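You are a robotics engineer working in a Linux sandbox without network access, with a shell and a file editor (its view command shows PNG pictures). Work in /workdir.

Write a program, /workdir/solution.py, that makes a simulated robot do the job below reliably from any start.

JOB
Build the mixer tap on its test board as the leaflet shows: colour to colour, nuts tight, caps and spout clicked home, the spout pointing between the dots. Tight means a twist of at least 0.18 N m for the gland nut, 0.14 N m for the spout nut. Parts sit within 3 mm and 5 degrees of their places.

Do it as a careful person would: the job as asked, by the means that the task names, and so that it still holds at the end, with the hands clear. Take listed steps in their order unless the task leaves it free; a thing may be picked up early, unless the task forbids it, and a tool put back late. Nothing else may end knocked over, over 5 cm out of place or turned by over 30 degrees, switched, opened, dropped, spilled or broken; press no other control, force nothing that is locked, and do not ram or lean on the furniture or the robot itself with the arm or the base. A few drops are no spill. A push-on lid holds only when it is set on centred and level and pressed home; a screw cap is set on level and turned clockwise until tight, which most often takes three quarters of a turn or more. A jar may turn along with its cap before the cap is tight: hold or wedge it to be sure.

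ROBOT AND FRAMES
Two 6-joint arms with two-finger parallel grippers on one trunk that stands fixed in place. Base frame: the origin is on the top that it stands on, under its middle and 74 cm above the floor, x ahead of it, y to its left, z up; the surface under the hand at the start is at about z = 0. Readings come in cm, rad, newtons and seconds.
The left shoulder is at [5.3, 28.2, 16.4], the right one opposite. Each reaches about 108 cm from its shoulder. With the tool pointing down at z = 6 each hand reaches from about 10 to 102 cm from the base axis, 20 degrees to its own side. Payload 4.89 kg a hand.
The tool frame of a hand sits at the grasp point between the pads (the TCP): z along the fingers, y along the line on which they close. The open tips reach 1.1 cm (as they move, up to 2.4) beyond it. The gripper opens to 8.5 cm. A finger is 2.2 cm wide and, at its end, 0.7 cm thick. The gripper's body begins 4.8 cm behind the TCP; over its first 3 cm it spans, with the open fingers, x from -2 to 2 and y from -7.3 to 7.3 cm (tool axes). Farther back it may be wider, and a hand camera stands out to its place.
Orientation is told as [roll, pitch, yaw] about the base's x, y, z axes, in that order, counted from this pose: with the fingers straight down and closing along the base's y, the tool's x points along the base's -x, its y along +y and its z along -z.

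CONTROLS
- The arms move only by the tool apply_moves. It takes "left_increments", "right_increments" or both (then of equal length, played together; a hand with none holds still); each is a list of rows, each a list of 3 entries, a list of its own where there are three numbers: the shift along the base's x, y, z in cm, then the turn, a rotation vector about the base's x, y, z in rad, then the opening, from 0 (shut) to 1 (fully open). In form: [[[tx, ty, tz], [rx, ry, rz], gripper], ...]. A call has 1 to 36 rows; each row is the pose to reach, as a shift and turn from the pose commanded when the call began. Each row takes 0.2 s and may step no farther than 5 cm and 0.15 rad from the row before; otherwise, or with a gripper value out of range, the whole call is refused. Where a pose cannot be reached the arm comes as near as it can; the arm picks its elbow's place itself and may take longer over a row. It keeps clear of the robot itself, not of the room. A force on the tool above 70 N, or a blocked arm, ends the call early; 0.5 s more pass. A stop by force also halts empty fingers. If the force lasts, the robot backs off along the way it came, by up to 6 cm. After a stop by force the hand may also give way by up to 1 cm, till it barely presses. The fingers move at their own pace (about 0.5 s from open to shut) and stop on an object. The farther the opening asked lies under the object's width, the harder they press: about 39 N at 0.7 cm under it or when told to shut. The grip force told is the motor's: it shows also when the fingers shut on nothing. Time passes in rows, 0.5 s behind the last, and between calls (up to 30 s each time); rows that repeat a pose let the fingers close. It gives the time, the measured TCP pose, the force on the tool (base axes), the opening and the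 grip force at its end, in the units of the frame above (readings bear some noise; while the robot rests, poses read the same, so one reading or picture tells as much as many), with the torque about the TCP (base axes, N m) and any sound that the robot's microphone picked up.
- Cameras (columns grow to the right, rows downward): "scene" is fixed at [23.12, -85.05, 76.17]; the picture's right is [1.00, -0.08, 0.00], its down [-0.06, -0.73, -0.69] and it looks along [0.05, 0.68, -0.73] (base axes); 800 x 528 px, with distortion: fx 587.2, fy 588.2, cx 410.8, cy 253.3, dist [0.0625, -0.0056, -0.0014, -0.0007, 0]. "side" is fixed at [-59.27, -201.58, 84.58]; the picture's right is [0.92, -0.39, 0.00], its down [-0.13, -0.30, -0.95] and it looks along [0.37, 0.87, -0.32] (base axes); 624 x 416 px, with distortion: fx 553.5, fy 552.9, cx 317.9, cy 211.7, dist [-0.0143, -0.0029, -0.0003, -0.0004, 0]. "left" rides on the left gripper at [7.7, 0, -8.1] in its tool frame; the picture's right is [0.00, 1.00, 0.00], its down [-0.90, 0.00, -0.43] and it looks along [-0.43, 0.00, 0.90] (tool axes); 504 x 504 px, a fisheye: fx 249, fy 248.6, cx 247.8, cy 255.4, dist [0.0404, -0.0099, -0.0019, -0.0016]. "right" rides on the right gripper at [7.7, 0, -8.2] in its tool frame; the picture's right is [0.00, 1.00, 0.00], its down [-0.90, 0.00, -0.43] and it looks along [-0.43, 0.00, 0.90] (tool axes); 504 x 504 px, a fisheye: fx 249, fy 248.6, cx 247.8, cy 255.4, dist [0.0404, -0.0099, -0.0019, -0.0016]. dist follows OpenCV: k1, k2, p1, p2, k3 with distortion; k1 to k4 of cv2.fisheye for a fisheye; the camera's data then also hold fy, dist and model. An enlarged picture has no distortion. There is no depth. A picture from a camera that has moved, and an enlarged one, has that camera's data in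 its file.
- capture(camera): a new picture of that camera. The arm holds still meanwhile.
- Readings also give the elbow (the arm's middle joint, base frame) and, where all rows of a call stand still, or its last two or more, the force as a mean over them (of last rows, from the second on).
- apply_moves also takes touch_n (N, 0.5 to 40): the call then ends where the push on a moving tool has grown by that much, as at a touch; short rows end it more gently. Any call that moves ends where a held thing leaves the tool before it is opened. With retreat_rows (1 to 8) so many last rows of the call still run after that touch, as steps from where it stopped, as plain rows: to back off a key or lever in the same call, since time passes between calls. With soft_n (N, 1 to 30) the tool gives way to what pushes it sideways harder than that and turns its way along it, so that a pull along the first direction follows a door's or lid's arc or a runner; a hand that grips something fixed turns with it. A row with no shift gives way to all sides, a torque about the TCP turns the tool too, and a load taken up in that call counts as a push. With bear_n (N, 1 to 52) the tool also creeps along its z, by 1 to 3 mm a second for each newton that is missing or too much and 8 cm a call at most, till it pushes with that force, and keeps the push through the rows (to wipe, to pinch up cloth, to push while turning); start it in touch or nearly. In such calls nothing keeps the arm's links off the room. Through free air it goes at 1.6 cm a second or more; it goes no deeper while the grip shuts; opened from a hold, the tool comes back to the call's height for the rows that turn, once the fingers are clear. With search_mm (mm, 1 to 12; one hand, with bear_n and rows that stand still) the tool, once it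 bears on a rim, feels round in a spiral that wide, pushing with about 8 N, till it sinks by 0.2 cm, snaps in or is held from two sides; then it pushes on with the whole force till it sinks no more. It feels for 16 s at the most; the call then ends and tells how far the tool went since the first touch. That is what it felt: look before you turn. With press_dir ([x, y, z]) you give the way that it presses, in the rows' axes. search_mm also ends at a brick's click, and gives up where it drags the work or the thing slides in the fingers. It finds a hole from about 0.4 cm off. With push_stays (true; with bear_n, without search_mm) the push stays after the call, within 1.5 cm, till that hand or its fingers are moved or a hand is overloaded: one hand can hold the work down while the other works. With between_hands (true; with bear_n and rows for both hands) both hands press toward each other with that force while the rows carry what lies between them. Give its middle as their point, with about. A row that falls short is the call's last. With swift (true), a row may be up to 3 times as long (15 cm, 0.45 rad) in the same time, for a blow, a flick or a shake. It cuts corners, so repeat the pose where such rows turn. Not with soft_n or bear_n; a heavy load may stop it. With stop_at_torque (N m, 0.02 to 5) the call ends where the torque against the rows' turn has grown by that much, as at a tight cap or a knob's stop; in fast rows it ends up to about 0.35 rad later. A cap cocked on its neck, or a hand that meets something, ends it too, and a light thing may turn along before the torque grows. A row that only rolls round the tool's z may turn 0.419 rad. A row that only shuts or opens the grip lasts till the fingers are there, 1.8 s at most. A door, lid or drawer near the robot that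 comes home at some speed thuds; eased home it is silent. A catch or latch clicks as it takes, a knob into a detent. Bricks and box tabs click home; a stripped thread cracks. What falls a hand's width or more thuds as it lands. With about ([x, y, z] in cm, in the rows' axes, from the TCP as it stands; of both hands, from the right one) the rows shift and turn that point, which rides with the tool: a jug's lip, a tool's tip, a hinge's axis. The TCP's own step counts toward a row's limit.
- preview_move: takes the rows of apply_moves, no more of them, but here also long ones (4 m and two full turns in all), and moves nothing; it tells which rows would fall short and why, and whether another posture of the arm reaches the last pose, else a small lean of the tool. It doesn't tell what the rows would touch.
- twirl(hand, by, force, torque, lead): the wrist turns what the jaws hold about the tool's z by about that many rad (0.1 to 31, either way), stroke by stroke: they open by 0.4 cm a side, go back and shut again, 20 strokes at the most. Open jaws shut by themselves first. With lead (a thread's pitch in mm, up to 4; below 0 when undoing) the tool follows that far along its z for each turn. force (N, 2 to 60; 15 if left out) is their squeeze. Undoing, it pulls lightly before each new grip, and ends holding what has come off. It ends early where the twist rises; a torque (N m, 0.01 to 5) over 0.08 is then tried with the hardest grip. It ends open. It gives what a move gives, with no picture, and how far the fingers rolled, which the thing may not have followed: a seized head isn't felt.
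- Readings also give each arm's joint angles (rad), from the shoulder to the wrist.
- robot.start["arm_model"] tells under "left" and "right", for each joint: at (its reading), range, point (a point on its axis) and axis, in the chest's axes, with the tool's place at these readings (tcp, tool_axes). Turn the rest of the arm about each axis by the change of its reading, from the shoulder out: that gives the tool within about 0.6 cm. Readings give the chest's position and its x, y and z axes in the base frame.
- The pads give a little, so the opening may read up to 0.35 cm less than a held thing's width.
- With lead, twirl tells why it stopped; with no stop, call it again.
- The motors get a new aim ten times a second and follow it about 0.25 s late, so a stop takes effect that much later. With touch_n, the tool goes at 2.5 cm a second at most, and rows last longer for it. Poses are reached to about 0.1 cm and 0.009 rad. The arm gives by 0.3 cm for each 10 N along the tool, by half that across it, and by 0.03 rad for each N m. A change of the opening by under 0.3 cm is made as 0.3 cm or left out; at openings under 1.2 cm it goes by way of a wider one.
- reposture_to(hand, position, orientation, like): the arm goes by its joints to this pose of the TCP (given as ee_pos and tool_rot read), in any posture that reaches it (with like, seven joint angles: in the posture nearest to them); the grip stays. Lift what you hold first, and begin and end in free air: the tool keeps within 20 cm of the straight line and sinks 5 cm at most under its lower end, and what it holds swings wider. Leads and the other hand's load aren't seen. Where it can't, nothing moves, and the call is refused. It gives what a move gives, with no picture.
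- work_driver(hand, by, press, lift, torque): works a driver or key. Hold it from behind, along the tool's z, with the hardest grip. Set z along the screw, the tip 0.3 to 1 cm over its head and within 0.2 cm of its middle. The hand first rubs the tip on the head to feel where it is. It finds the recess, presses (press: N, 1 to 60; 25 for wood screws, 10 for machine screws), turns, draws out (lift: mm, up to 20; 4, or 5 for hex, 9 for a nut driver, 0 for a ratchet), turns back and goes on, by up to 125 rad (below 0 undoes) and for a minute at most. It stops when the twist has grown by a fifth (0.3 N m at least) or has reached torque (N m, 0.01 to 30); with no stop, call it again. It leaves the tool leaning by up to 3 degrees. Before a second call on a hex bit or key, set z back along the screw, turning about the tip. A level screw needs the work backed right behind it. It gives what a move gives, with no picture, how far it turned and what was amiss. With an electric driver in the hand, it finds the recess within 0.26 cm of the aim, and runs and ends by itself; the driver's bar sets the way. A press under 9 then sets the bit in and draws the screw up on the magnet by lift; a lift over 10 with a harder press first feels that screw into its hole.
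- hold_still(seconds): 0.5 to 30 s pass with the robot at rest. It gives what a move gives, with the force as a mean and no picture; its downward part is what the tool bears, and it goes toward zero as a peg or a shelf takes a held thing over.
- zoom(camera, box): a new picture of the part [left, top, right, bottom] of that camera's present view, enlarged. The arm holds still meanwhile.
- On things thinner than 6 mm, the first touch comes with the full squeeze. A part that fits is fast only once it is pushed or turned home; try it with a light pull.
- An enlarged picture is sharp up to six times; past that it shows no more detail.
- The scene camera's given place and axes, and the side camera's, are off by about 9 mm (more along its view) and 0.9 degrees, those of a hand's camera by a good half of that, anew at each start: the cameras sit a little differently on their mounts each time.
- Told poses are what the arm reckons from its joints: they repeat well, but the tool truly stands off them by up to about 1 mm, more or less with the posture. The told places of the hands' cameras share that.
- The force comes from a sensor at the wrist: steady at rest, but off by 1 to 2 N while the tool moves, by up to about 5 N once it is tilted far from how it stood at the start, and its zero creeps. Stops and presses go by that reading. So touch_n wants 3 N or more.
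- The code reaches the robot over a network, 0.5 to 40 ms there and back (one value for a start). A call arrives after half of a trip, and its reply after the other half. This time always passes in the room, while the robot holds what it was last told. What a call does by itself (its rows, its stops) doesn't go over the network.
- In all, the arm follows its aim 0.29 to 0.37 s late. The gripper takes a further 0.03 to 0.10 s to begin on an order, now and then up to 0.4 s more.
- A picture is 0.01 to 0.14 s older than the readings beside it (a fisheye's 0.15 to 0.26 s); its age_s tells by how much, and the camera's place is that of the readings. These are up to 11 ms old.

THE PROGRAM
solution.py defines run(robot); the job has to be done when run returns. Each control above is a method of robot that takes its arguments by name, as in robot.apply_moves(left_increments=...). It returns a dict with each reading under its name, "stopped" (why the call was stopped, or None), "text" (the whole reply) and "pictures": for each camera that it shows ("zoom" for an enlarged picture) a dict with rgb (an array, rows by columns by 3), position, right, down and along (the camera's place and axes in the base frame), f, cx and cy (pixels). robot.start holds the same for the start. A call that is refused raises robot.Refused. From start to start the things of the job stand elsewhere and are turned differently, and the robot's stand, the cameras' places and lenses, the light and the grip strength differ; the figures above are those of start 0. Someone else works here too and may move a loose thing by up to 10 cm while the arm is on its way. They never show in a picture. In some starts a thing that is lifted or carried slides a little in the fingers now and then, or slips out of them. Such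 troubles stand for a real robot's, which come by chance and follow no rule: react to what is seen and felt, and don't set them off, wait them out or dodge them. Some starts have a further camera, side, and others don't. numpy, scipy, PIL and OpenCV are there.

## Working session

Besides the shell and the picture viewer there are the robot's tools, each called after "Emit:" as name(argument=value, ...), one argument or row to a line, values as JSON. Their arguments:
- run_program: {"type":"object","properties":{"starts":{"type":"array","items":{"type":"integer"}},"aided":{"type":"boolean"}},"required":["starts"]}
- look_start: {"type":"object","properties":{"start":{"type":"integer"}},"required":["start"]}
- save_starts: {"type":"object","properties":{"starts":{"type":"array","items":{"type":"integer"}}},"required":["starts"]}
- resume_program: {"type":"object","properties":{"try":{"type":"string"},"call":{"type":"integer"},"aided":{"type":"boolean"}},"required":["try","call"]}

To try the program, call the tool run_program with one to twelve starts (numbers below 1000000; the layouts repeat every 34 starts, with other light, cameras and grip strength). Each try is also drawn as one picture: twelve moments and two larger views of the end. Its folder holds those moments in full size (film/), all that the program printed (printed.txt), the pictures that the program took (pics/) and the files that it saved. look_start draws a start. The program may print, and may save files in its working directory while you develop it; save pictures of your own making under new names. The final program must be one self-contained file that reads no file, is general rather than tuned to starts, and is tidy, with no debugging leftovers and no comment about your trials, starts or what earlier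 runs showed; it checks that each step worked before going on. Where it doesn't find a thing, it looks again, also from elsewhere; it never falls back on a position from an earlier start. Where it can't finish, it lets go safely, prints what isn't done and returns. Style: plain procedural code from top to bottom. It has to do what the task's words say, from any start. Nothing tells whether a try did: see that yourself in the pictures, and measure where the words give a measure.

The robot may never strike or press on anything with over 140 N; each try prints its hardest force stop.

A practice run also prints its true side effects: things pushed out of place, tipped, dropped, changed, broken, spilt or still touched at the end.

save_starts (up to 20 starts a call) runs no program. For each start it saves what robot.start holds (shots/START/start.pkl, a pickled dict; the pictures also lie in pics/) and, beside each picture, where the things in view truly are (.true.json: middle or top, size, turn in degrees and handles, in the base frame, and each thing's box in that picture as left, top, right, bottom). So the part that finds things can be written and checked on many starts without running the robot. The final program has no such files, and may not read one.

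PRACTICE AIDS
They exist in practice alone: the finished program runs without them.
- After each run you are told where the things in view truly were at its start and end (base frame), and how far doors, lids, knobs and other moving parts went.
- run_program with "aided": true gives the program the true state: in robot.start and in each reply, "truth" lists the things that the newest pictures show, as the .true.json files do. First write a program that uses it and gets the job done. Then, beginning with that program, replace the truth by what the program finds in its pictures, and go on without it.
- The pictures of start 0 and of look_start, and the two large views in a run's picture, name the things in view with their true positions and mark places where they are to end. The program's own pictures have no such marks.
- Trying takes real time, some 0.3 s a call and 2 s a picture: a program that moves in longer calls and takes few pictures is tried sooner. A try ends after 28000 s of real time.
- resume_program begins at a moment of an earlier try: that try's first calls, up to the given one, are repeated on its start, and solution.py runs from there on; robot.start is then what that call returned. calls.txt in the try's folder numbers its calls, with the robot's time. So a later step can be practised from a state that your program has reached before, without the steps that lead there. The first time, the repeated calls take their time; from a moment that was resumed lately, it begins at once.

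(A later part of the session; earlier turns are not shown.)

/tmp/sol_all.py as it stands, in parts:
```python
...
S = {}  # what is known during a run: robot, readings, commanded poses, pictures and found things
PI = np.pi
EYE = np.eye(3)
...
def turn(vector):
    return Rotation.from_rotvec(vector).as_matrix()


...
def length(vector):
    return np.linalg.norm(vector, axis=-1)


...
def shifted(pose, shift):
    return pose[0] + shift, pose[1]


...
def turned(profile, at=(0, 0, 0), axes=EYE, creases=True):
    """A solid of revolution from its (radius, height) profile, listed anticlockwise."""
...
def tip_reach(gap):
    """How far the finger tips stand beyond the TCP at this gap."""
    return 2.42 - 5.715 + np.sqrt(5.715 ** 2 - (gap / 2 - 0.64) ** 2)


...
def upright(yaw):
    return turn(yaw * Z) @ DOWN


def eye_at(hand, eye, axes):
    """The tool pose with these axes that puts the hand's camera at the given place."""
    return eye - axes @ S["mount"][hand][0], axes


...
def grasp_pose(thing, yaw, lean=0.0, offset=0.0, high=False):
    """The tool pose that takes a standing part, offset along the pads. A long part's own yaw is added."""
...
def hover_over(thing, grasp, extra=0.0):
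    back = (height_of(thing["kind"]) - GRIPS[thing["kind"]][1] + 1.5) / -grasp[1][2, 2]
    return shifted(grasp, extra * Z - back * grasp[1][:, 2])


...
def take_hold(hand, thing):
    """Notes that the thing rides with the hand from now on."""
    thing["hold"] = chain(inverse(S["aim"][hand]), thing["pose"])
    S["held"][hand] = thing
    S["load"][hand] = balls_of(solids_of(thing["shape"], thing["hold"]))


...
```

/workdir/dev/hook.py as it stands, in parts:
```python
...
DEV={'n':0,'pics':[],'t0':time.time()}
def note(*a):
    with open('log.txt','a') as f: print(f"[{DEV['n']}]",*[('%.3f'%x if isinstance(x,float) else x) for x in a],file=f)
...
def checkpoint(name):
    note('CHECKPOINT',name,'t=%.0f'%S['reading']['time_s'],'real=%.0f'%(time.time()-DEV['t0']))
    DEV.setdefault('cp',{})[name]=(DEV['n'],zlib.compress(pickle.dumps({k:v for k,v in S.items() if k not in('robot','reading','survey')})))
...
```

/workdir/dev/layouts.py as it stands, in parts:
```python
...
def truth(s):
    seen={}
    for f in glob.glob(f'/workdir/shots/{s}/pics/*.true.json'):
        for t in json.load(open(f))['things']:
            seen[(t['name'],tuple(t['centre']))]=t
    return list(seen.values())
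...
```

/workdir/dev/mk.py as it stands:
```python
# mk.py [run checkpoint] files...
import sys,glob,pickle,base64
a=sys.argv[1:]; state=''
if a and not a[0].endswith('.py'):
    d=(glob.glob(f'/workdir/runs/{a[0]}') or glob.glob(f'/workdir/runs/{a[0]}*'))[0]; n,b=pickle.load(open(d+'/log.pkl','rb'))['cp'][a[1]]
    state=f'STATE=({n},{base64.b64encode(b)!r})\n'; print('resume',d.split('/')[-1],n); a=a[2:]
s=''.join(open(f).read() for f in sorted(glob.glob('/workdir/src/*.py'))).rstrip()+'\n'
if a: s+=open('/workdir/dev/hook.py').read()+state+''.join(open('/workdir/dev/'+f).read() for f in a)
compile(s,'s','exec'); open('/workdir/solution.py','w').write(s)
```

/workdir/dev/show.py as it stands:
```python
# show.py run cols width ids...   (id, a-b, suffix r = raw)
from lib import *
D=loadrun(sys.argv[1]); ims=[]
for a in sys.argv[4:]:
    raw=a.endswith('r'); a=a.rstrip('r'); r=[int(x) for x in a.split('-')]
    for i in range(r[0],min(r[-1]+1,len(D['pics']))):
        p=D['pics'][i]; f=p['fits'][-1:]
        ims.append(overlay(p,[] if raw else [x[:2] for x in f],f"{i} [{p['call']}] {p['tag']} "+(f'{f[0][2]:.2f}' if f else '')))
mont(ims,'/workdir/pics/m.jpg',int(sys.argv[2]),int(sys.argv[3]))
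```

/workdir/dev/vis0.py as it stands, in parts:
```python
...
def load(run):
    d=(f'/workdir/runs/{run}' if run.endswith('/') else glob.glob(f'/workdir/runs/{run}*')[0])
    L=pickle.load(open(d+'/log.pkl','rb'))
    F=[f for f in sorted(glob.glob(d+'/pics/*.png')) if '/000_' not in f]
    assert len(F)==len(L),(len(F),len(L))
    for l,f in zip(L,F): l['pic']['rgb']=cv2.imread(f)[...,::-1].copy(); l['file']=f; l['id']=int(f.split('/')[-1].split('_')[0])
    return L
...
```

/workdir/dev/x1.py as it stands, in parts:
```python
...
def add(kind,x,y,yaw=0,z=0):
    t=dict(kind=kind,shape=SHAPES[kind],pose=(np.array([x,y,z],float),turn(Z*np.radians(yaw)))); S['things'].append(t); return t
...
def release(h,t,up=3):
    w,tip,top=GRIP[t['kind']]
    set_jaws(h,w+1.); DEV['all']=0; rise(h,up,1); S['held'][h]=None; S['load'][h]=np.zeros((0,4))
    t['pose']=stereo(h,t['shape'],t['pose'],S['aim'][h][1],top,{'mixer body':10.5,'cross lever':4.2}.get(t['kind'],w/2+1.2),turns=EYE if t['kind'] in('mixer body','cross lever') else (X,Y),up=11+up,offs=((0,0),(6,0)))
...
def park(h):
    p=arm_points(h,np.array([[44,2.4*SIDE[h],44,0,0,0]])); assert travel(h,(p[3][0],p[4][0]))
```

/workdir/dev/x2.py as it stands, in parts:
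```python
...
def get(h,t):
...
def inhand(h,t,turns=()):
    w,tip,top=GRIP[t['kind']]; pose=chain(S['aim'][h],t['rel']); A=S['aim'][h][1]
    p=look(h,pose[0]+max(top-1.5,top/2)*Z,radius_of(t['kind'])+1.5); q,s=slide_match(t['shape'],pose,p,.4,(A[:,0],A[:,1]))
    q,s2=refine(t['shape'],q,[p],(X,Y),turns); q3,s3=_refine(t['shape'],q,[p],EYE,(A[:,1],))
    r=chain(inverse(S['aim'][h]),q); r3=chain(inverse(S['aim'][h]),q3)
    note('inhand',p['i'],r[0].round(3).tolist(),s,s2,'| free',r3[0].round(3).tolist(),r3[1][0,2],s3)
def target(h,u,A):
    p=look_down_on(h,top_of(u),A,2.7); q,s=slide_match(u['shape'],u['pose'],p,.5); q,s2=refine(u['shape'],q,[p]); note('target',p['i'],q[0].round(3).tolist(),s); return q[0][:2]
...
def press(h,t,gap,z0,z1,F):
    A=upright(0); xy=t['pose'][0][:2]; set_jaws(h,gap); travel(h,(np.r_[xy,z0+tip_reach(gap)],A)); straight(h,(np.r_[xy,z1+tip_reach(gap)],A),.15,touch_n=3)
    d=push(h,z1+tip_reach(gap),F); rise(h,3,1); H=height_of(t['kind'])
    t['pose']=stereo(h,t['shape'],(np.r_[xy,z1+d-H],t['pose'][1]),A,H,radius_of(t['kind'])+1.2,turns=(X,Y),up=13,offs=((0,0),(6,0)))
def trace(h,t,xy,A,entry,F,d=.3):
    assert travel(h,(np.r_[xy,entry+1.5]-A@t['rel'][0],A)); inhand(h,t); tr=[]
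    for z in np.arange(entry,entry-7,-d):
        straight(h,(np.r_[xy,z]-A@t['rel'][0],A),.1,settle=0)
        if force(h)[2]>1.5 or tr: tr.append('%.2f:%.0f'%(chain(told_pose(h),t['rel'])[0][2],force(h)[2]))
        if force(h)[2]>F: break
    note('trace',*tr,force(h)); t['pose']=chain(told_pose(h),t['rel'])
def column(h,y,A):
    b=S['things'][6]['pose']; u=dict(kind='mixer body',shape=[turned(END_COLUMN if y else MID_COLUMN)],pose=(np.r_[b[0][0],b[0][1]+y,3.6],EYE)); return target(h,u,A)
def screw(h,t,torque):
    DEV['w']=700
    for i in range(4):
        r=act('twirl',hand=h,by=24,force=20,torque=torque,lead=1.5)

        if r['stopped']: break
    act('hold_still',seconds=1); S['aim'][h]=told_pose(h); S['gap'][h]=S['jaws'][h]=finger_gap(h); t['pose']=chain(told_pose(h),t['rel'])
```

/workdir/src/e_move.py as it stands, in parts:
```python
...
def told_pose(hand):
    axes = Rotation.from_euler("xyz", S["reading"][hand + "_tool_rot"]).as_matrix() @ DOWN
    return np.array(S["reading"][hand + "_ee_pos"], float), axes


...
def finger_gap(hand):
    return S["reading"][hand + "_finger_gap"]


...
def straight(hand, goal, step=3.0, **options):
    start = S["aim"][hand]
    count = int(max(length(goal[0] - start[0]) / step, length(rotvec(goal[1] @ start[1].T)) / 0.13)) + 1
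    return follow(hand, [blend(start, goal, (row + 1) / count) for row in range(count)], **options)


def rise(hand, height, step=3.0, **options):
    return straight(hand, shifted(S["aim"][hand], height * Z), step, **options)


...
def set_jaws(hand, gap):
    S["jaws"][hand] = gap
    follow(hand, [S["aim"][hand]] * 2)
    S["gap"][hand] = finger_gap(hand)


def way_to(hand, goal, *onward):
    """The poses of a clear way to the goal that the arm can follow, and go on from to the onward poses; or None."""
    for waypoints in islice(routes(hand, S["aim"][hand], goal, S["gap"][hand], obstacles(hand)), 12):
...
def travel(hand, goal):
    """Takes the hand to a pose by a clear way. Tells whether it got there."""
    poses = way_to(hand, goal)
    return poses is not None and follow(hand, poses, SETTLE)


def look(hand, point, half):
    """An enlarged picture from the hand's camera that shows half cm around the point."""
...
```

View /workdir/pics/m.jpg

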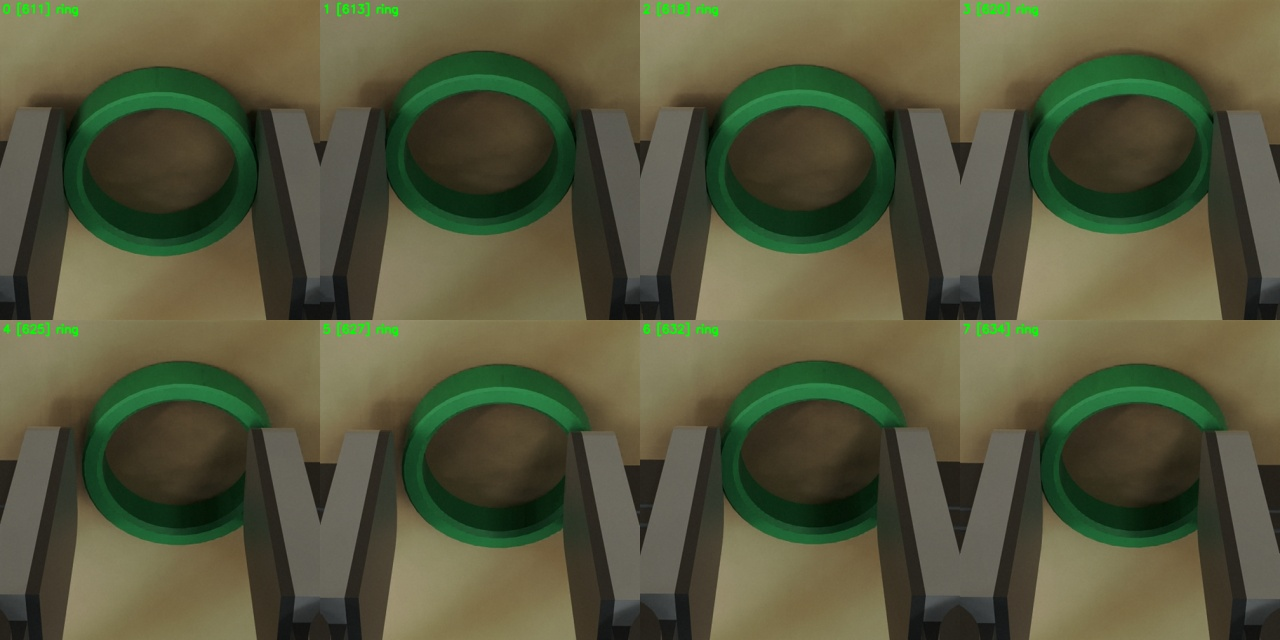

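```bash
cd /workdir && grep -n "^ *62[12]\|^62[12]" runs/024_start0/calls.txt | cut -c1-400; python - <<'E'
p='src/e_move.py'; s=open(p).read()
s=s.replace('''    S["gap"][hand] = finger_gap(hand)

''','''    S["gap"][hand] = finger_gap(hand)
    if length(told_pose(hand)[0] - S["aim"][hand][0]) > 0.15:
        S["aim"][hand] = told_pose(hand)

''')
open(p,'w').write(s)
E
cat > dev/x3.py <<'E'
def go(T):
    h='right'; t=T[12]; t['pose']=(np.array([36.961,-51.515,0]),EYE); DEV['tag']='ring'
    set_jaws(h,4.3); g=grasp_pose(t,5.5); travel(h,hover_over(t,g))
    for w in (2.8,2.65,2.5,2.2):
        straight(h,g,.5); DEV['all']=1; set_jaws(h,w); look(h,t['pose'][0],2.5); rise(h,.4,.2,settle=6); DEV['all']=0; look(h,t['pose'][0]+.4*Z,2.5); straight(h,g,.5); set_jaws(h,4.2)
E
python dev/mk.py 023 bush2 x1.py x2.py x3.py
```

```text
621:621 1122.0 s apply_moves
622:622 1124.6 s apply_moves
resume 023_start0 604
```

Emit:
resume_program(
  try="023_start0",
  call=604,
)

```text
start 0: the program ran to its end; ended at 1140 s after 32 calls; force stops 0; side effects: none; picture: runs/025_start0/film.png
truly, at the start (base frame, cm): mixer body middle [12.0, 17.5, 3.1], turned -33.0 degrees; wall rose middle [17.7, -0.1, 0.8], turned -94.0 degrees; union seal middle [14.7, -34.5, 0.4], turned 27.0 degrees; red cartridge middle [36.6, -35.4, 3.5], turned -131.0 degrees; valve cover middle [53.6, 35.4, 1.0], turned 21.0 degrees; cross lever middle [44.2, -16.9, 0.9], turned -37.0 degrees; wall rose middle [19.1, -14.7, 0.8], turned -113.0 degrees; union seal middle [27.1, -19.0, 0.4], turned 171.0 degrees; blue cartridge middle [20.5, -36.6, 3.5], turned 2.0 degrees; valve cover middle [49.2, 7.5, 1.0], turned -40.0 degrees; cross lever middle [49.6, -30.8,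 0.9], turned 83.0 degrees; spout bush middle [40.4, -0.1, 1.6], turned -106.0 degrees; spout ring middle [37.0, -51.5, 0.4], turned 130.0 degrees; gland nut middle [34.9, 14.5, 0.7], turned -84.0 degrees; red index cap middle [47.6, 26.2, 0.6], turned 12.0 degrees; gland nut middle [39.6, 32.3, 0.7], turned 68.0 degrees
truly, at the end (base frame, cm): mixer body middle [31.5, 0.0, 6.7], turned -90.0 degrees; wall rose middle [31.5, 7.6, 2.6], turned -150.0 degrees; red cartridge middle [31.4, 7.5, 10.5], turned -119.0 degrees; valve cover middle [53.6, 35.4, 1.0], turned 21.0 degrees; cross lever middle [44.2, -16.9, 0.9], turned -37.0 degrees; wall rose middle [31.6, -7.5, 2.6], turned -151.0 degrees; blue cartridge middle [31.6, -7.5, 10.5], turned -54.0 degrees; valve cover middle [49.2, 7.5, 1.0], turned -40.0 degrees; cross lever middle [49.6, -30.8, 0.9], turned 83.0 degrees; spout bush middle [31.6, 0.0, 9.0], turned -117.0 degrees; spout ring middle [37.0, -51.5, 0.4], turned 120.0 degrees; gland nut middle [31.4, 7.5, 9.9], turned -9.0 degrees; red index cap middle [47.6, 26.2, 0.6], turned 12.0 degrees; gland nut middle [31.5, -7.5, 9.9], turned 0.0 degrees; blue index cap middle [31.0, 25.2, 0.6], turned -90.0 degrees; spout nut middle [41.3, -5.9, 1.0], turned -165.0 degrees
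```

```bash
cd /workdir && d=$(ls -d runs/* | tail -1); echo $d; cat $d/log.txt | cut -c1-200; python dev/show.py last 4 320 0-7
```

```text
runs/025_start0
[610]   r apply {} [ 36.96 -51.51   2.49] F [ 0.4 -0.7  0.3] Tz 0.010 g 2.880 1.000 
[612]   r apply {} [ 36.94 -51.51   2.89] F [ 0.6 -0.2  0.2] Tz -0.010 g 2.810 0.400 
[617]   r apply {} [ 36.97 -51.51   2.49] F [ 0.2 -0.5  0. ] Tz -0.010 g 2.760 1.300 
[619]   r apply {} [ 36.98 -51.52   2.9 ] F [ 0.2 -0.3  0.6] Tz -0.010 g 2.710 0.300 
[624]   r apply {} [ 36.96 -51.52   2.52] F [ 0.5 -0.8  0.8] Tz 0.010 g 2.590 1.600 
[626]   r apply {} [ 36.95 -51.51   2.9 ] F [-0.1 -0.4  0.6] Tz -0.010 g 2.570 0.500 
[631]   r apply {} [ 36.97 -51.52   2.55] F [ 0.4 -0.5  0. ] Tz 0.000 g 2.330 1.200 
[633]   r apply {} [ 36.97 -51.53   2.94] F [ 0.3 -0.9  1. ] Tz -0.010 g 2.280 0.600 
```

View /workdir/pics/m.jpg

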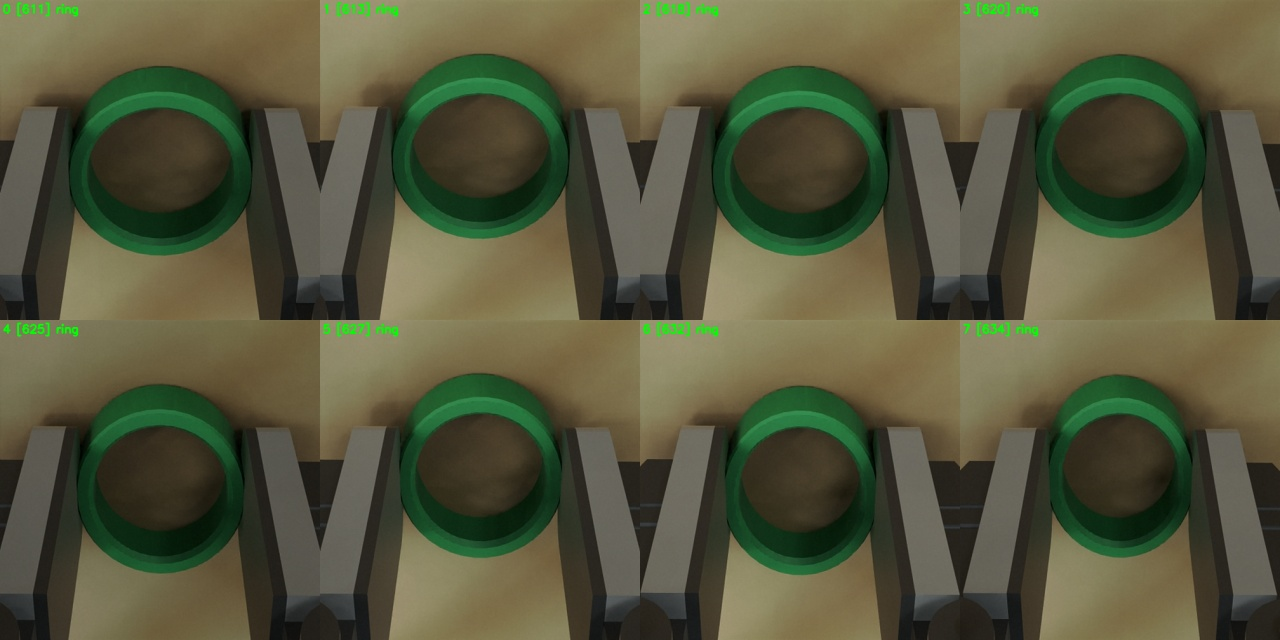

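```bash
cd /workdir && cat > dev/x3.py <<'E'
def go(T):
    h='right'; t=T[12]; t['pose']=(np.array([36.961,-51.515,0]),EYE); DEV['tag']='ring'
    A=upright(0); set_jaws(h,1.47); g=(t['pose'][0]+A[:,1]*1.085+Z*(.35+tip_reach(1)),A); travel(h,shifted(g,2*Z)); DEV['all']=1
    straight(h,g,.3,touch_n=4); look(h,t['pose'][0],2.5); set_jaws(h,.6); look(h,t['pose'][0],2.5); take_hold(h,t); t['rel']=t['hold']; rise(h,2,.5,settle=6); DEV['all']=0; inhand(h,t)
    xy=column(h,0,A)
    trace(h,t,xy,A,10.9,4,.1); DEV['all']=1; look(h,t['pose'][0],2.5); set_jaws(h,1.47); rise(h,2,.3); release(h,t,3); checkpoint('ring')
E
python dev/mk.py 023 bush2 x1.py x2.py x3.py
```

```text
resume 023_start0 604
```

Emit:
resume_program(
  try="023_start0",
  call=604,
)

```text
start 0: the program ran to its end; ended at 1149 s after 38 calls; force stops 0; side effects: none; picture: runs/026_start0/film.png
truly, at the start (base frame, cm): mixer body middle [12.0, 17.5, 3.1], turned -33.0 degrees; wall rose middle [17.7, -0.1, 0.8], turned -94.0 degrees; union seal middle [14.7, -34.5, 0.4], turned 27.0 degrees; red cartridge middle [36.6, -35.4, 3.5], turned -131.0 degrees; valve cover middle [53.6, 35.4, 1.0], turned 21.0 degrees; cross lever middle [44.2, -16.9, 0.9], turned -37.0 degrees; wall rose middle [19.1, -14.7, 0.8], turned -113.0 degrees; union seal middle [27.1, -19.0, 0.4], turned 171.0 degrees; blue cartridge middle [20.5, -36.6, 3.5], turned 2.0 degrees; valve cover middle [49.2, 7.5, 1.0], turned -40.0 degrees; cross lever middle [49.6, -30.8, 0.9], turned 83.0 degrees; spout bush middle [40.4, -0.1, 1.6], turned -106.0 degrees; spout ring middle [37.0, -51.5, 0.4], turned 130.0 degrees; gland nut middle [34.9, 14.5, 0.7], turned -84.0 degrees; red index cap middle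 [47.6, 26.2, 0.6], turned 12.0 degrees; gland nut middle [39.6, 32.3, 0.7], turned 68.0 degrees
truly, at the end (base frame, cm): mixer body middle [31.5, -0.1, 6.7], turned -90.0 degrees; wall rose middle [31.5, 7.6, 2.6], turned -150.0 degrees; red cartridge middle [31.4, 7.5, 10.5], turned -119.0 degrees; valve cover middle [53.6, 35.4, 1.0], turned 21.0 degrees; cross lever middle [44.2, -16.9, 0.9], turned -37.0 degrees; wall rose middle [31.6, -7.5, 2.6], turned -151.0 degrees; blue cartridge middle [31.6, -7.5, 10.5], turned -54.0 degrees; valve cover middle [49.2, 7.5, 1.0], turned -40.0 degrees; cross lever middle [49.6, -30.8, 0.9], turned 83.0 degrees; spout bush middle [31.6, 0.0, 9.0], turned -117.0 degrees; spout ring middle [31.5, 0.0, 10.2], turned 114.0 degrees; gland nut middle [31.5, 7.4, 9.9], turned -9.0 degrees; red index cap middle [47.6, 26.2, 0.6], turned 12.0 degrees; gland nut middle [31.6, -7.6, 9.9], turned 0.0 degrees; blue index cap middle [31.0, 25.2, 0.6], turned -90.0 degrees; spout nut middle [41.3, -5.9, 1.0], turned -165.0 degrees
```

```bash
cd /workdir && d=$(ls -d runs/* | tail -1); echo $d; cat $d/log.txt | cut -c1-200; python dev/show.py last 4 320 0-7
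```

```text
runs/026_start0
[609]   r apply {'touch_n': 4} [ 36.92 -50.42   2.75] F [ 0.4 -0.3  0.6] Tz 0.010 g 1.490 0.000 
[611]   r apply {} [ 36.92 -50.42   2.74] F [ 0.3 -0.3  0.3] Tz 0.010 g 0.890 24.600 
[613]   r apply {} [ 36.95 -50.39   4.75] F [ 0.3 -0.5 -0.6] Tz -0.030 g 0.890 24.900 
[614] inhand 2 [0.037, -1.075, 2.768] 0.851 0.542 | free [-0.013, -1.078, 2.857] -0.003 0.675
[618] target 3 [31.546, -0.031, 3.6] 0.783
[621] inhand 4 [-0.016, -1.098, 2.768] 0.822 0.493 | free [-0.063, -1.1, 2.848] -0.004 0.600
[631] trace 10.23:3 10.22:3 10.22:6 [ 0.1 -1.1  6.3]
[633]   r apply {} [31.57  1.07 13.  ] F [ 0.7 -0.2  0.3] Tz 0.010 g 1.490 0.000 
[634]   r apply {} [31.56  1.06 14.73] F [-0.2 -0.7  0. ] Tz -0.020 g 1.490 0.000 
[635]   r apply {} [31.56  1.06 14.73] F [ 0.2 -0.9 -0.3] Tz -0.020 g 4.200 0.000 
[642] stereo ring [6, 7] [31.567, 0.028, 9.671] tilt [-0.007, 0.011] 0.810 0.509
[642] CHECKPOINT ring t=1149 real=51
```

View /workdir/pics/m.jpg

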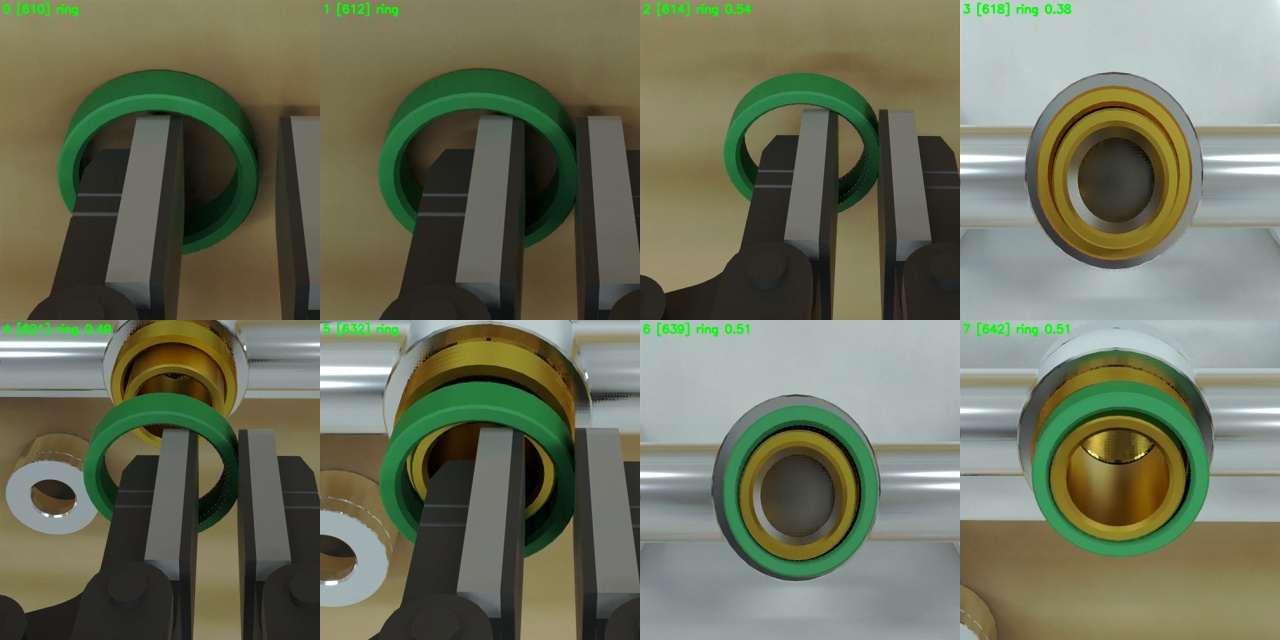

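```bash
cd /workdir && cat > dev/x3.py <<'E'
def stem(h,y,A):
    u=T0[7 if y>0 else 8]; u=dict(kind='cartridge',shape=[turned([(0,3.8),(.7,3.8),(.7,4.35),(.4,4.4),(.4,6.88),(.32,7),(0,7)])],pose=(np.r_[u['pose'][0][:2],7.0],EYE)); return target(h,u,A)
def go(T):
    global T0; T0=T
    h='right'
    t=T[13]; A=upright(0)@get(h,t); trace(h,t,target(h,T[12],A),A,11,3,.15); screw(h,t,.22); release(h,t,5); checkpoint('snut')
    for t,y in zip(T[14:16],(7.5,-7.5)):
        A=upright(PI/2)@get(h,t); xy=stem(h,y,A); trace(h,t,xy,A,13,30,.2); release(h,t,6)
    checkpoint('covers')
    for t,y in zip(T[16:18],(7.5,-7.5)):
        A=upright(PI/2)@get(h,t); xy=stem(h,y,A); trace(h,t,xy,A,14.2,30,.2); release(h,t,5)
    checkpoint('levers')
E
python dev/mk.py 026 ring x1.py x2.py x3.py
```

```text
resume 026_start0 642
```

Emit:
resume_program(
  try="026_start0",
  call=642,
)

```text
start 0: the program ran to its end; ended at 1583 s after 265 calls; force stops 0; side effects: none; picture: runs/027_start0/film.png
truly, at the start (base frame, cm): mixer body middle [12.0, 17.5, 3.1], turned -33.0 degrees; wall rose middle [17.7, -0.1, 0.8], turned -94.0 degrees; union seal middle [14.7, -34.5, 0.4], turned 27.0 degrees; red cartridge middle [36.6, -35.4, 3.5], turned -131.0 degrees; valve cover middle [53.6, 35.4, 1.0], turned 21.0 degrees; cross lever middle [44.2, -16.9, 0.9], turned -37.0 degrees; wall rose middle [19.1, -14.7, 0.8], turned -113.0 degrees; union seal middle [27.1, -19.0, 0.4], turned 171.0 degrees; blue cartridge middle [20.5, -36.6, 3.5], turned 2.0 degrees; valve cover middle [49.2, 7.5, 1.0], turned -40.0 degrees; cross lever middle [49.6, -30.8, 0.9], turned 83.0 degrees; spout bush middle [40.4, -0.1, 1.6], turned -106.0 degrees; spout ring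 middle [37.0, -51.5, 0.4], turned 130.0 degrees; gland nut middle [34.9, 14.5, 0.7], turned -84.0 degrees; red index cap middle [47.6, 26.2, 0.6], turned 12.0 degrees; gland nut middle [39.6, 32.3, 0.7], turned 68.0 degrees
truly, at the end (base frame, cm): mixer body middle [31.5, 0.1, 6.7], turned -90.0 degrees; wall rose middle [31.5, 7.6, 2.6], turned -150.0 degrees; red cartridge middle [31.5, 7.6, 10.5], turned -120.0 degrees; valve cover middle [31.6, -7.4, 10.5], turned 73.0 degrees; cross lever middle [31.5, 7.7, 12.4], turned 90.0 degrees; wall rose middle [31.6, -7.5, 2.6], turned -151.0 degrees; blue cartridge middle [31.5, -7.4, 10.5], turned -55.0 degrees; valve cover middle [31.4, 7.6, 10.5], turned 15.0 degrees; cross lever middle [31.5, -7.3, 12.4], turned 90.0 degrees; spout bush middle [31.6, 0.1, 9.0], turned -118.0 degrees; spout ring middle [31.5, 0.2, 10.2], turned 113.0 degrees; gland nut middle [31.5, 7.6, 9.9], turned -10.0 degrees; red index cap middle [47.6, 26.2, 0.6], turned 12.0 degrees; gland nut middle [31.5, -7.4, 9.9], turned 1.0 degrees; spout nut middle [31.5, 0.1, 10.2], turned 91.0 degrees; swan neck spout middle [41.6, 44.5, 10.3], turned 90.0 degrees
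```

```bash
cd /workdir && d=$(ls -d runs/* | tail -1); echo $d; cat $d/log.txt | grep -v "touch_n': 5\|grasp"| cut -c1-300
```

```text
runs/027_start0
[651] measure spout nut [0, 1] [41.33, -5.93, -0.095] [0.0, 0.0] 0.735
[655] hold [0.0, 0.0, 2.762] 4.010 36.200 [ 0.2 -0.3 -1.2]
[658] target 2 [31.564, 0.049, 9.671] 0.901
[661] inhand 3 [-0.059, 0.045, 2.762] 0.739 0.477 | free [-0.005, 0.049, 2.705] -0.005 0.533
[674] trace 9.53:3 9.53:8 [-1.9 -2.3  7.7]
[675]   r twirl {'by': 24, 'force': 20, 'torque': 0.22, 'lead': 1.5} [31.49 -0.12 11.87] F [ 0.3 -0.5  0.4] Tz -0.010 g 6.050 0.000 {'fingers rolled': 17.628, 'strokes': 7}
[676]   r twirl {'by': 24, 'force': 20, 'torque': 0.22, 'lead': 1.5} [31.5  -0.04 11.81] F [ 0.2 -0.3  0.4] Tz 0.000 g 6.000 0.100 {'stopped': 'the twist at the wrist rose to the torque asked for', 'fingers rolled': 2.339, 'strokes': 3}
[677]   r hold_ {'seconds': 1} [31.5  -0.04 11.81] F [ 0.2 -0.5  0.7] Tz 0.000 g 6.000 0.000 
[685] stereo spout nut [4, 5] [31.492, -0.109, 9.126] tilt [0.008, 0.033] 0.702 0.393
[685] CHECKPOINT snut t=1292 real=223
[694] measure valve cover [6, 7] [49.232, 7.478, -0.095] [0.0, 0.0] 0.719
[698] hold [0.0, 0.0, 2.374] 4.390 38.300 [ 0.2  0.1 -0.6]
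[701] target 8 [31.416, 7.523, 7.0] 0.715
[704] inhand 9 [-0.058, -0.011, 2.374] 0.691 0.502 | free [-0.114, -0.014, 2.43] 0.007 0.570
[739] trace 9.51:3 9.51:6 9.46:9 9.46:15 9.46:20 9.42:24 9.31:27 9.22:28 9.01:29 8.79:28 8.65:28 8.41:29 8.19:29 7.99:29 7.80:28 7.66:28 7.44:28 [-1.2 -0.4 28.2]
[747] stereo valve cover [10, 11] [31.578, 7.652, 8.202] tilt [-0.013, -0.068] 0.043 0.081
[756] measure valve cover [12, 13] [53.678, 35.4, -0.06] [0.0, 0.0] 0.698
[760] hold [0.054, 0.0, 2.534] 4.510 33.600 [-0.4 -0.2 -0.7]
[763] target 14 [31.508, -7.358, 7.0] 0.795
[766] inhand 15 [0.11, 0.007, 2.533] 0.689 0.470 | free [0.024, 0.0, 2.605] -0.136 0.549
[798] trace 9.47:3 9.47:6 9.46:11 9.45:17 9.31:20 9.11:20 8.84:18 8.68:18 8.46:17 8.20:17 8.16:20 7.99:23 7.99:28 7.96:32 [-8.  -4.1 31.9]
[806] stereo valve cover [16, 17] [31.575, -7.226, 8.039] tilt [-0.048, -0.015] 0.104 0.142
[806] CHECKPOINT covers t=1448 real=452
[816] measure cross lever [18, 19] [44.181, -16.86, -0.074] [0.0, 0.0] 0.723
[820] hold [0.0, 0.0, 2.701] 2.090 32.600 [ 0.   0.3 -0.4]
[824] target 20 [31.517, 7.622, 7.0] 0.719
[827] inhand 21 [0.039, -0.003, 2.701] 0.564 0.411 | free [-0.14, 0.004, 2.89] 0.009 0.447
[850] trace 11.49:2 11.49:6 11.49:11 11.49:15 11.49:20 11.48:25 11.23:24 11.23:29 11.23:34 [-5.3 -3.8 33.7]
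[858] stereo cross lever [22, 23] [31.54, 7.62, 11.437] tilt [0.01, 0.059] 0.630 0.332
[867] measure cross lever [24, 25] [49.552, -30.781, -0.096] [0.0, 0.0] 0.741
[871] hold [0.0, 0.0, 2.701] 2.090 31.100 [ 0.1 -0.4 -0.5]
[874] target 26 [31.509, -7.361, 7.0] 0.760
[877] inhand 27 [-0.029, -0.022, 2.701] 0.603 0.429 | free [0.144, -0.029, 2.551] -0.023 0.449
[899] trace 11.47:6 11.47:11 11.47:16 11.47:22 11.42:26 11.23:27 11.23:32 [-6.  -1.8 32.1]
[907] stereo cross lever [28, 29] [31.545, -7.365, 11.427] tilt [0.024, 0.03] 0.624 0.441
[907] CHECKPOINT levers t=1583 real=659
```

```bash
cd /workdir && cat dev/layouts.py; python - <<'E'
import json,glob
for s in range(34):
    seen={}
    for f in glob.glob(f'shots/{s}/pics/*.true.json'):
        d=json.load(open(f))
        for t in (d if isinstance(d,list) else d.get('things',d)):
            if 'swan' in t['name'] or 'stand' in t['name'] or 'board' in t['name']: seen[t['name']]={k:v for k,v in t.items() if k not in('name','box')}
    if seen: print(s,str(seen)[:300])
E
```

```text
import json,glob,numpy as np,cv2,pickle
def truth(s):
    seen={}
    for f in glob.glob(f'/workdir/shots/{s}/pics/*.true.json'):
        for t in json.load(open(f))['things']:
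            seen[(t['name'],tuple(t['centre']))]=t
    return list(seen.values())
if __name__=='__main__':
  tiles=[]
  for s in range(36):
    d=pickle.load(open(f'/workdir/shots/{s}/start.pkl','rb'))
    p=d['pictures']['scene']
    k=3
    X,Y=np.meshgrid(90-np.arange(110*k)/k,90-np.arange(180*k)/k,indexing='ij')
    P=np.stack([X,Y,0*X],-1)-p['position']
    c=P@np.array([p['right'],p['down'],p['along']]).T
    x,y=c[...,0]/c[...,2],c[...,1]/c[...,2]; r2=x*x+y*y; D=p['dist']; g=1+D[0]*r2+D[1]*r2*r2
    im=cv2.remap(p['rgb'],(x*g*p['f']+p['cx']).astype('f4'),(y*g*p['fy']+p['cy']).astype('f4'),1)[...,::-1].copy()
    for t in truth(s):
        u=(int((90-t['centre'][1])*k),int((90-t['centre'][0])*k))
        cv2.circle(im,u,int(t['size'][0]/2*k)+2,(255,0,255),1)
        cv2.putText(im,''.join(w[0] for w in t['name'].split()),(u[0]+6,u[1]),0,.35,(0,255,255))
    for y in(42,-42): cv2.circle(im,(int((90-y)*k),84*k),24,(255,255,255),1)
    cv2.putText(im,str(s),(5,20),0,.7,(0,255,0),2)
    tiles.append(im)
  for j in range(3):
    cv2.imwrite(f'/workdir/pics/lay{j}.jpg',np.vstack([np.hstack(tiles[j*12+i*3:j*12+i*3+3]) for i in range(4)]))
```

```bash
cd /workdir && cat >> dev/x2.py <<'E'
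def stem(h,y,A):
    u=S['things'][7 if y>0 else 8]; u=dict(kind='cartridge',shape=[turned([(0,6.3),(.4,6.3),(.4,6.88),(.32,7),(0,7)])],pose=(np.r_[u['pose'][0][:2],7.0],EYE)); return target(h,u,A)
E
cat > dev/x3.py <<'E'
def go(T):
    h='right'; add('index cap',31,25.2)
    for t,y in zip(T[18:20],(7.5,-7.5)):
        A=upright(PI/2)@get(h,t); xy=stem(h,y,A); trace(h,t,xy,A,14.3,30,.15); release(h,t,5)
    checkpoint('caps')
    for t in T[18:20]: press(h,t,0,16,14.2,45)
    park(h); h='left'; set_jaws(h,4); checkpoint('caps2')
    c=np.array([36,44.5,0]); DEV['tag']='spout'
    for eye,yaw,pt,half in[((5,0,40),PI,(5,0,17),9),((5,-16,27),-PI/2,(5,0,11),12),((5,16,27),PI/2,(5,0,11),12),((0,-9,16),-PI/2+3.1,(0,0,4),4)]:
        if travel(h,eye_at(h,c+eye,upright(yaw))): look(h,c+pt,half)
E
python dev/mk.py 027 levers x1.py x2.py x3.py
```

```text
resume 027_start0 907
```

Emit:
resume_program(
  try="027_start0",
  call=907,
)

```text
start 0: the program ran to its end; ended at 1805 s after 149 calls; force stops 0; side effects: none; picture: runs/028_start0/film.png
truly, at the start (base frame, cm): mixer body middle [12.0, 17.5, 3.1], turned -33.0 degrees; wall rose middle [17.7, -0.1, 0.8], turned -94.0 degrees; union seal middle [14.7, -34.5, 0.4], turned 27.0 degrees; red cartridge middle [36.6, -35.4, 3.5], turned -131.0 degrees; valve cover middle [53.6, 35.4, 1.0], turned 21.0 degrees; cross lever middle [44.2, -16.9, 0.9], turned -37.0 degrees; wall rose middle [19.1, -14.7, 0.8], turned -113.0 degrees; union seal middle [27.1, -19.0, 0.4], turned 171.0 degrees; blue cartridge middle [20.5, -36.6, 3.5], turned 2.0 degrees; valve cover middle [49.2, 7.5, 1.0], turned -40.0 degrees; cross lever middle [49.6, -30.8, 0.9], turned 83.0 degrees; spout bush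 middle [40.4, -0.1, 1.6], turned -106.0 degrees; spout ring middle [37.0, -51.5, 0.4], turned 130.0 degrees; gland nut middle [34.9, 14.5, 0.7], turned -84.0 degrees; red index cap middle [47.6, 26.2, 0.6], turned 12.0 degrees; gland nut middle [39.6, 32.3, 0.7], turned 68.0 degrees
truly, at the end (base frame, cm): mixer body middle [31.5, 0.1, 6.7], turned -90.0 degrees; wall rose middle [31.5, 7.6, 2.6], turned -150.0 degrees; valve cover middle [31.6, -7.4, 10.5], turned 74.0 degrees; cross lever middle [31.5, 7.7, 12.4], turned 90.0 degrees; wall rose middle [31.6, -7.5, 2.6], turned -151.0 degrees; blue cartridge middle [31.5, -7.4, 10.5], turned -54.0 degrees; valve cover middle [31.4, 7.6, 10.5], turned 15.0 degrees; cross lever middle [31.5, -7.3, 12.4], turned 90.0 degrees; spout bush middle [31.6, 0.1, 9.0], turned -118.0 degrees; gland nut middle [31.5, 7.6, 9.9], turned -10.0 degrees; gland nut middle [31.5, -7.4, 9.9], turned 1.0 degrees; blue index cap middle [31.5, -7.4, 14.0], turned -55.0 degrees; spout nut middle [31.5, 0.1, 10.2], turned 91.0 degrees; swan neck spout middle [41.6, 44.5, 10.3], turned 90.0 degrees
```

```bash
cd /workdir && d=$(ls -d runs/* | tail -1); echo $d; cat $d/log.txt | grep -v "touch_n': 5\|grasp"| cut -c1-300;  python dev/show.py last 4 320 3 5 9 11 16-19
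```

```text
runs/028_start0
[917] measure index cap [0, 1] [47.665, 26.234, -0.077] [0.0, 0.0] 0.695
[921] hold [0.0, 0.0, 2.612] 1.850 34.500 [-0.3  0.   0.2]
[924] target 2 [31.502, 7.651, 7.0] 0.762
[927] inhand 3 [0.002, 0.018, 2.612] 0.662 0.401 | free [-0.06, 0.017, 2.683] 0.009 0.480
[941]   r apply {} [31.53  7.63 15.96] F [-4.8 -7.4 25.4] Tz 0.020 g 1.850 34.500 {'heard': 'snap'}
[945] trace 13.47:6 13.47:8 13.46:12 13.47:15 13.46:20 13.46:22 13.35:25 13.35:27 13.29:28 13.11:29 13.11:32 [-5.6 -7.3 31.7]
[953] stereo index cap [4, 5] [31.548, 7.644, 13.393] tilt [-0.008, -0.007] 0.753 0.187
[962] measure index cap [6, 7] [31.052, 25.176, -0.035] [0.0, 0.0] 0.767
[966] hold [0.0, 0.0, 2.612] 1.850 32.600 [-0.1 -0.4 -0.2]
[969] target 8 [31.523, -7.347, 7.0] 0.800
[972] inhand 9 [0.062, 0.009, 2.612] 0.627 0.332 | free [-0.064, 0.005, 2.747] 0.015 0.518
[986]   r apply {} [31.53 -7.35 15.94] F [-2.2 -5.5 25.2] Tz 0.020 g 1.850 32.400 {'heard': 'snap'}
[989] trace 13.58:3 13.58:8 13.57:11 13.57:16 13.56:18 13.56:24 13.54:26 13.33:25 13.22:26 13.12:27 13.12:32 [-6.  -4.9 31.9]
[997] stereo index cap [10, 11] [31.557, -7.337, 13.331] tilt [-0.005, -0.006] 0.772 0.528
[997] CHECKPOINT caps t=1702 real=863
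[1001]   r apply {'touch_n': 3} [31.57  7.64 16.91] F [-0.2 -0.1  0.9] Tz 0.010 g 0.000 29.100 {'stopped': 'touch'}
[1011] push 16.584 45 -> 0.266 16.90:5 16.89:12 16.89:16 16.88:23 16.87:28 16.87:35(6) 16.86:39(4) 16.86:43 16.85:49 16.92:3
[1018] stereo index cap [12, 13] [31.512, 7.626, 13.447] tilt [-0.024, 0.021] 0.775 0.463
[1022]   r apply {'touch_n': 3} [31.53 -7.35 16.91] F [-0.4 -0.3  1.2] Tz 0.010 g 0.000 28.900 {'stopped': 'touch'}
[1031] push 16.584 45 -> 0.296 16.90:6 16.89:14 16.88:19(5) 16.87:25 16.87:30 16.86:36(5) 16.86:43(6) 16.88:47(5) 16.93:3
[1038] stereo index cap [14, 15] [31.572, -7.352, 13.345] tilt [-0.005, 0.015] 0.805 0.465
[1043] CHECKPOINT caps2 t=1774 real=1008
```

View /workdir/pics/m.jpg

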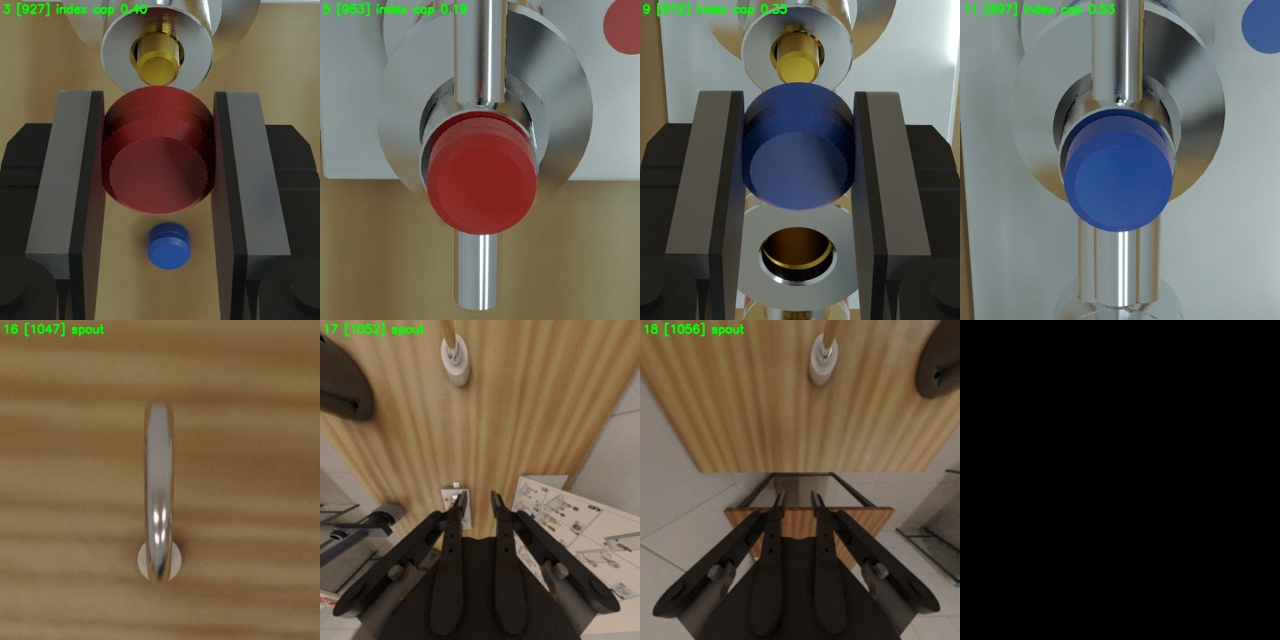

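```bash
cd /workdir && cat > dev/x3.py <<'E'
def go(T):
    h='left'; c=np.array([36,44.5,0]); DEV['tag']='spout'
    for eye,yaw,lean,pt,half in[((5,-22,22),PI/2,-.6,(5,0,11),12),((5,22,22),-PI/2,-.6,(5,0,11),12),((0,9,16),-PI/2,0,(0,0,4),4),((0,-9,16),PI/2,0,(0,0,4),4),((-9,0,17),0,0,(0,0,4),4),((-8,0,32),0,0,(4,0,17),8)]:
        if travel(h,eye_at(h,c+eye,upright(yaw)@turn(lean*Y))): look(h,c+pt,half)
        else: note('skip',eye)
E
python dev/mk.py 028 caps2 x1.py x2.py x3.py; cd dev; python - <<'E'
from layouts import truth
for s in range(34):
    for t in truth(s):
        if 'swan' in t['name']: print(s,t['centre'],t['size'],{k:v for k,v in t.items() if k not in('name','centre','size','box')})
E
```

```text
resume 028_start0 1043
```

Emit:
resume_program(
  try="028_start0",
  call=1043,
)

```text
start 0: the program ran to its end; ended at 1809 s after 14 calls; force stops 0; side effects: none; picture: runs/029_start0/film.png
truly, at the start (base frame, cm): mixer body middle [12.0, 17.5, 3.1], turned -33.0 degrees; wall rose middle [17.7, -0.1, 0.8], turned -94.0 degrees; union seal middle [14.7, -34.5, 0.4], turned 27.0 degrees; red cartridge middle [36.6, -35.4, 3.5], turned -131.0 degrees; valve cover middle [53.6, 35.4, 1.0], turned 21.0 degrees; cross lever middle [44.2, -16.9, 0.9], turned -37.0 degrees; wall rose middle [19.1, -14.7, 0.8], turned -113.0 degrees; union seal middle [27.1, -19.0, 0.4], turned 171.0 degrees; blue cartridge middle [20.5, -36.6, 3.5], turned 2.0 degrees; valve cover middle [49.2, 7.5, 1.0], turned -40.0 degrees; cross lever middle [49.6, -30.8, 0.9], turned 83.0 degrees; spout bush middle [40.4, -0.1, 1.6], turned -106.0 degrees; spout ring middle [37.0, -51.5, 0.4], turned 130.0 degrees; gland nut middle [34.9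, 14.5, 0.7], turned -84.0 degrees; red index cap middle [47.6, 26.2, 0.6], turned 12.0 degrees; gland nut middle [39.6, 32.3, 0.7], turned 68.0 degrees
truly, at the end (base frame, cm): mixer body middle [31.5, 0.1, 6.7], turned -90.0 degrees; wall rose middle [31.5, 7.6, 2.6], turned -150.0 degrees; valve cover middle [31.6, -7.4, 10.5], turned 74.0 degrees; cross lever middle [31.5, 7.7, 12.4], turned 90.0 degrees; wall rose middle [31.6, -7.5, 2.6], turned -151.0 degrees; valve cover middle [31.4, 7.6, 10.5], turned 15.0 degrees; cross lever middle [31.5, -7.3, 12.4], turned 90.0 degrees; spout bush middle [31.6, 0.1, 9.0], turned -118.0 degrees; blue index cap middle [31.5, -7.4, 14.0], turned -55.0 degrees; spout nut middle [31.5, 0.1, 10.2], turned 91.0 degrees; swan neck spout middle [41.6, 44.5, 10.3], turned 90.0 degrees
```

```bash
cd /workdir && d=$(ls -d runs/* | tail -1); echo $d; cat $d/log.txt | cut -c1-300;  python dev/show.py last 3 430 0-5
```

```text
runs/029_start0
[1053] skip (0, 9, 16)
[1053] skip (0, -9, 16)
[1053] skip (-9, 0, 17)
```

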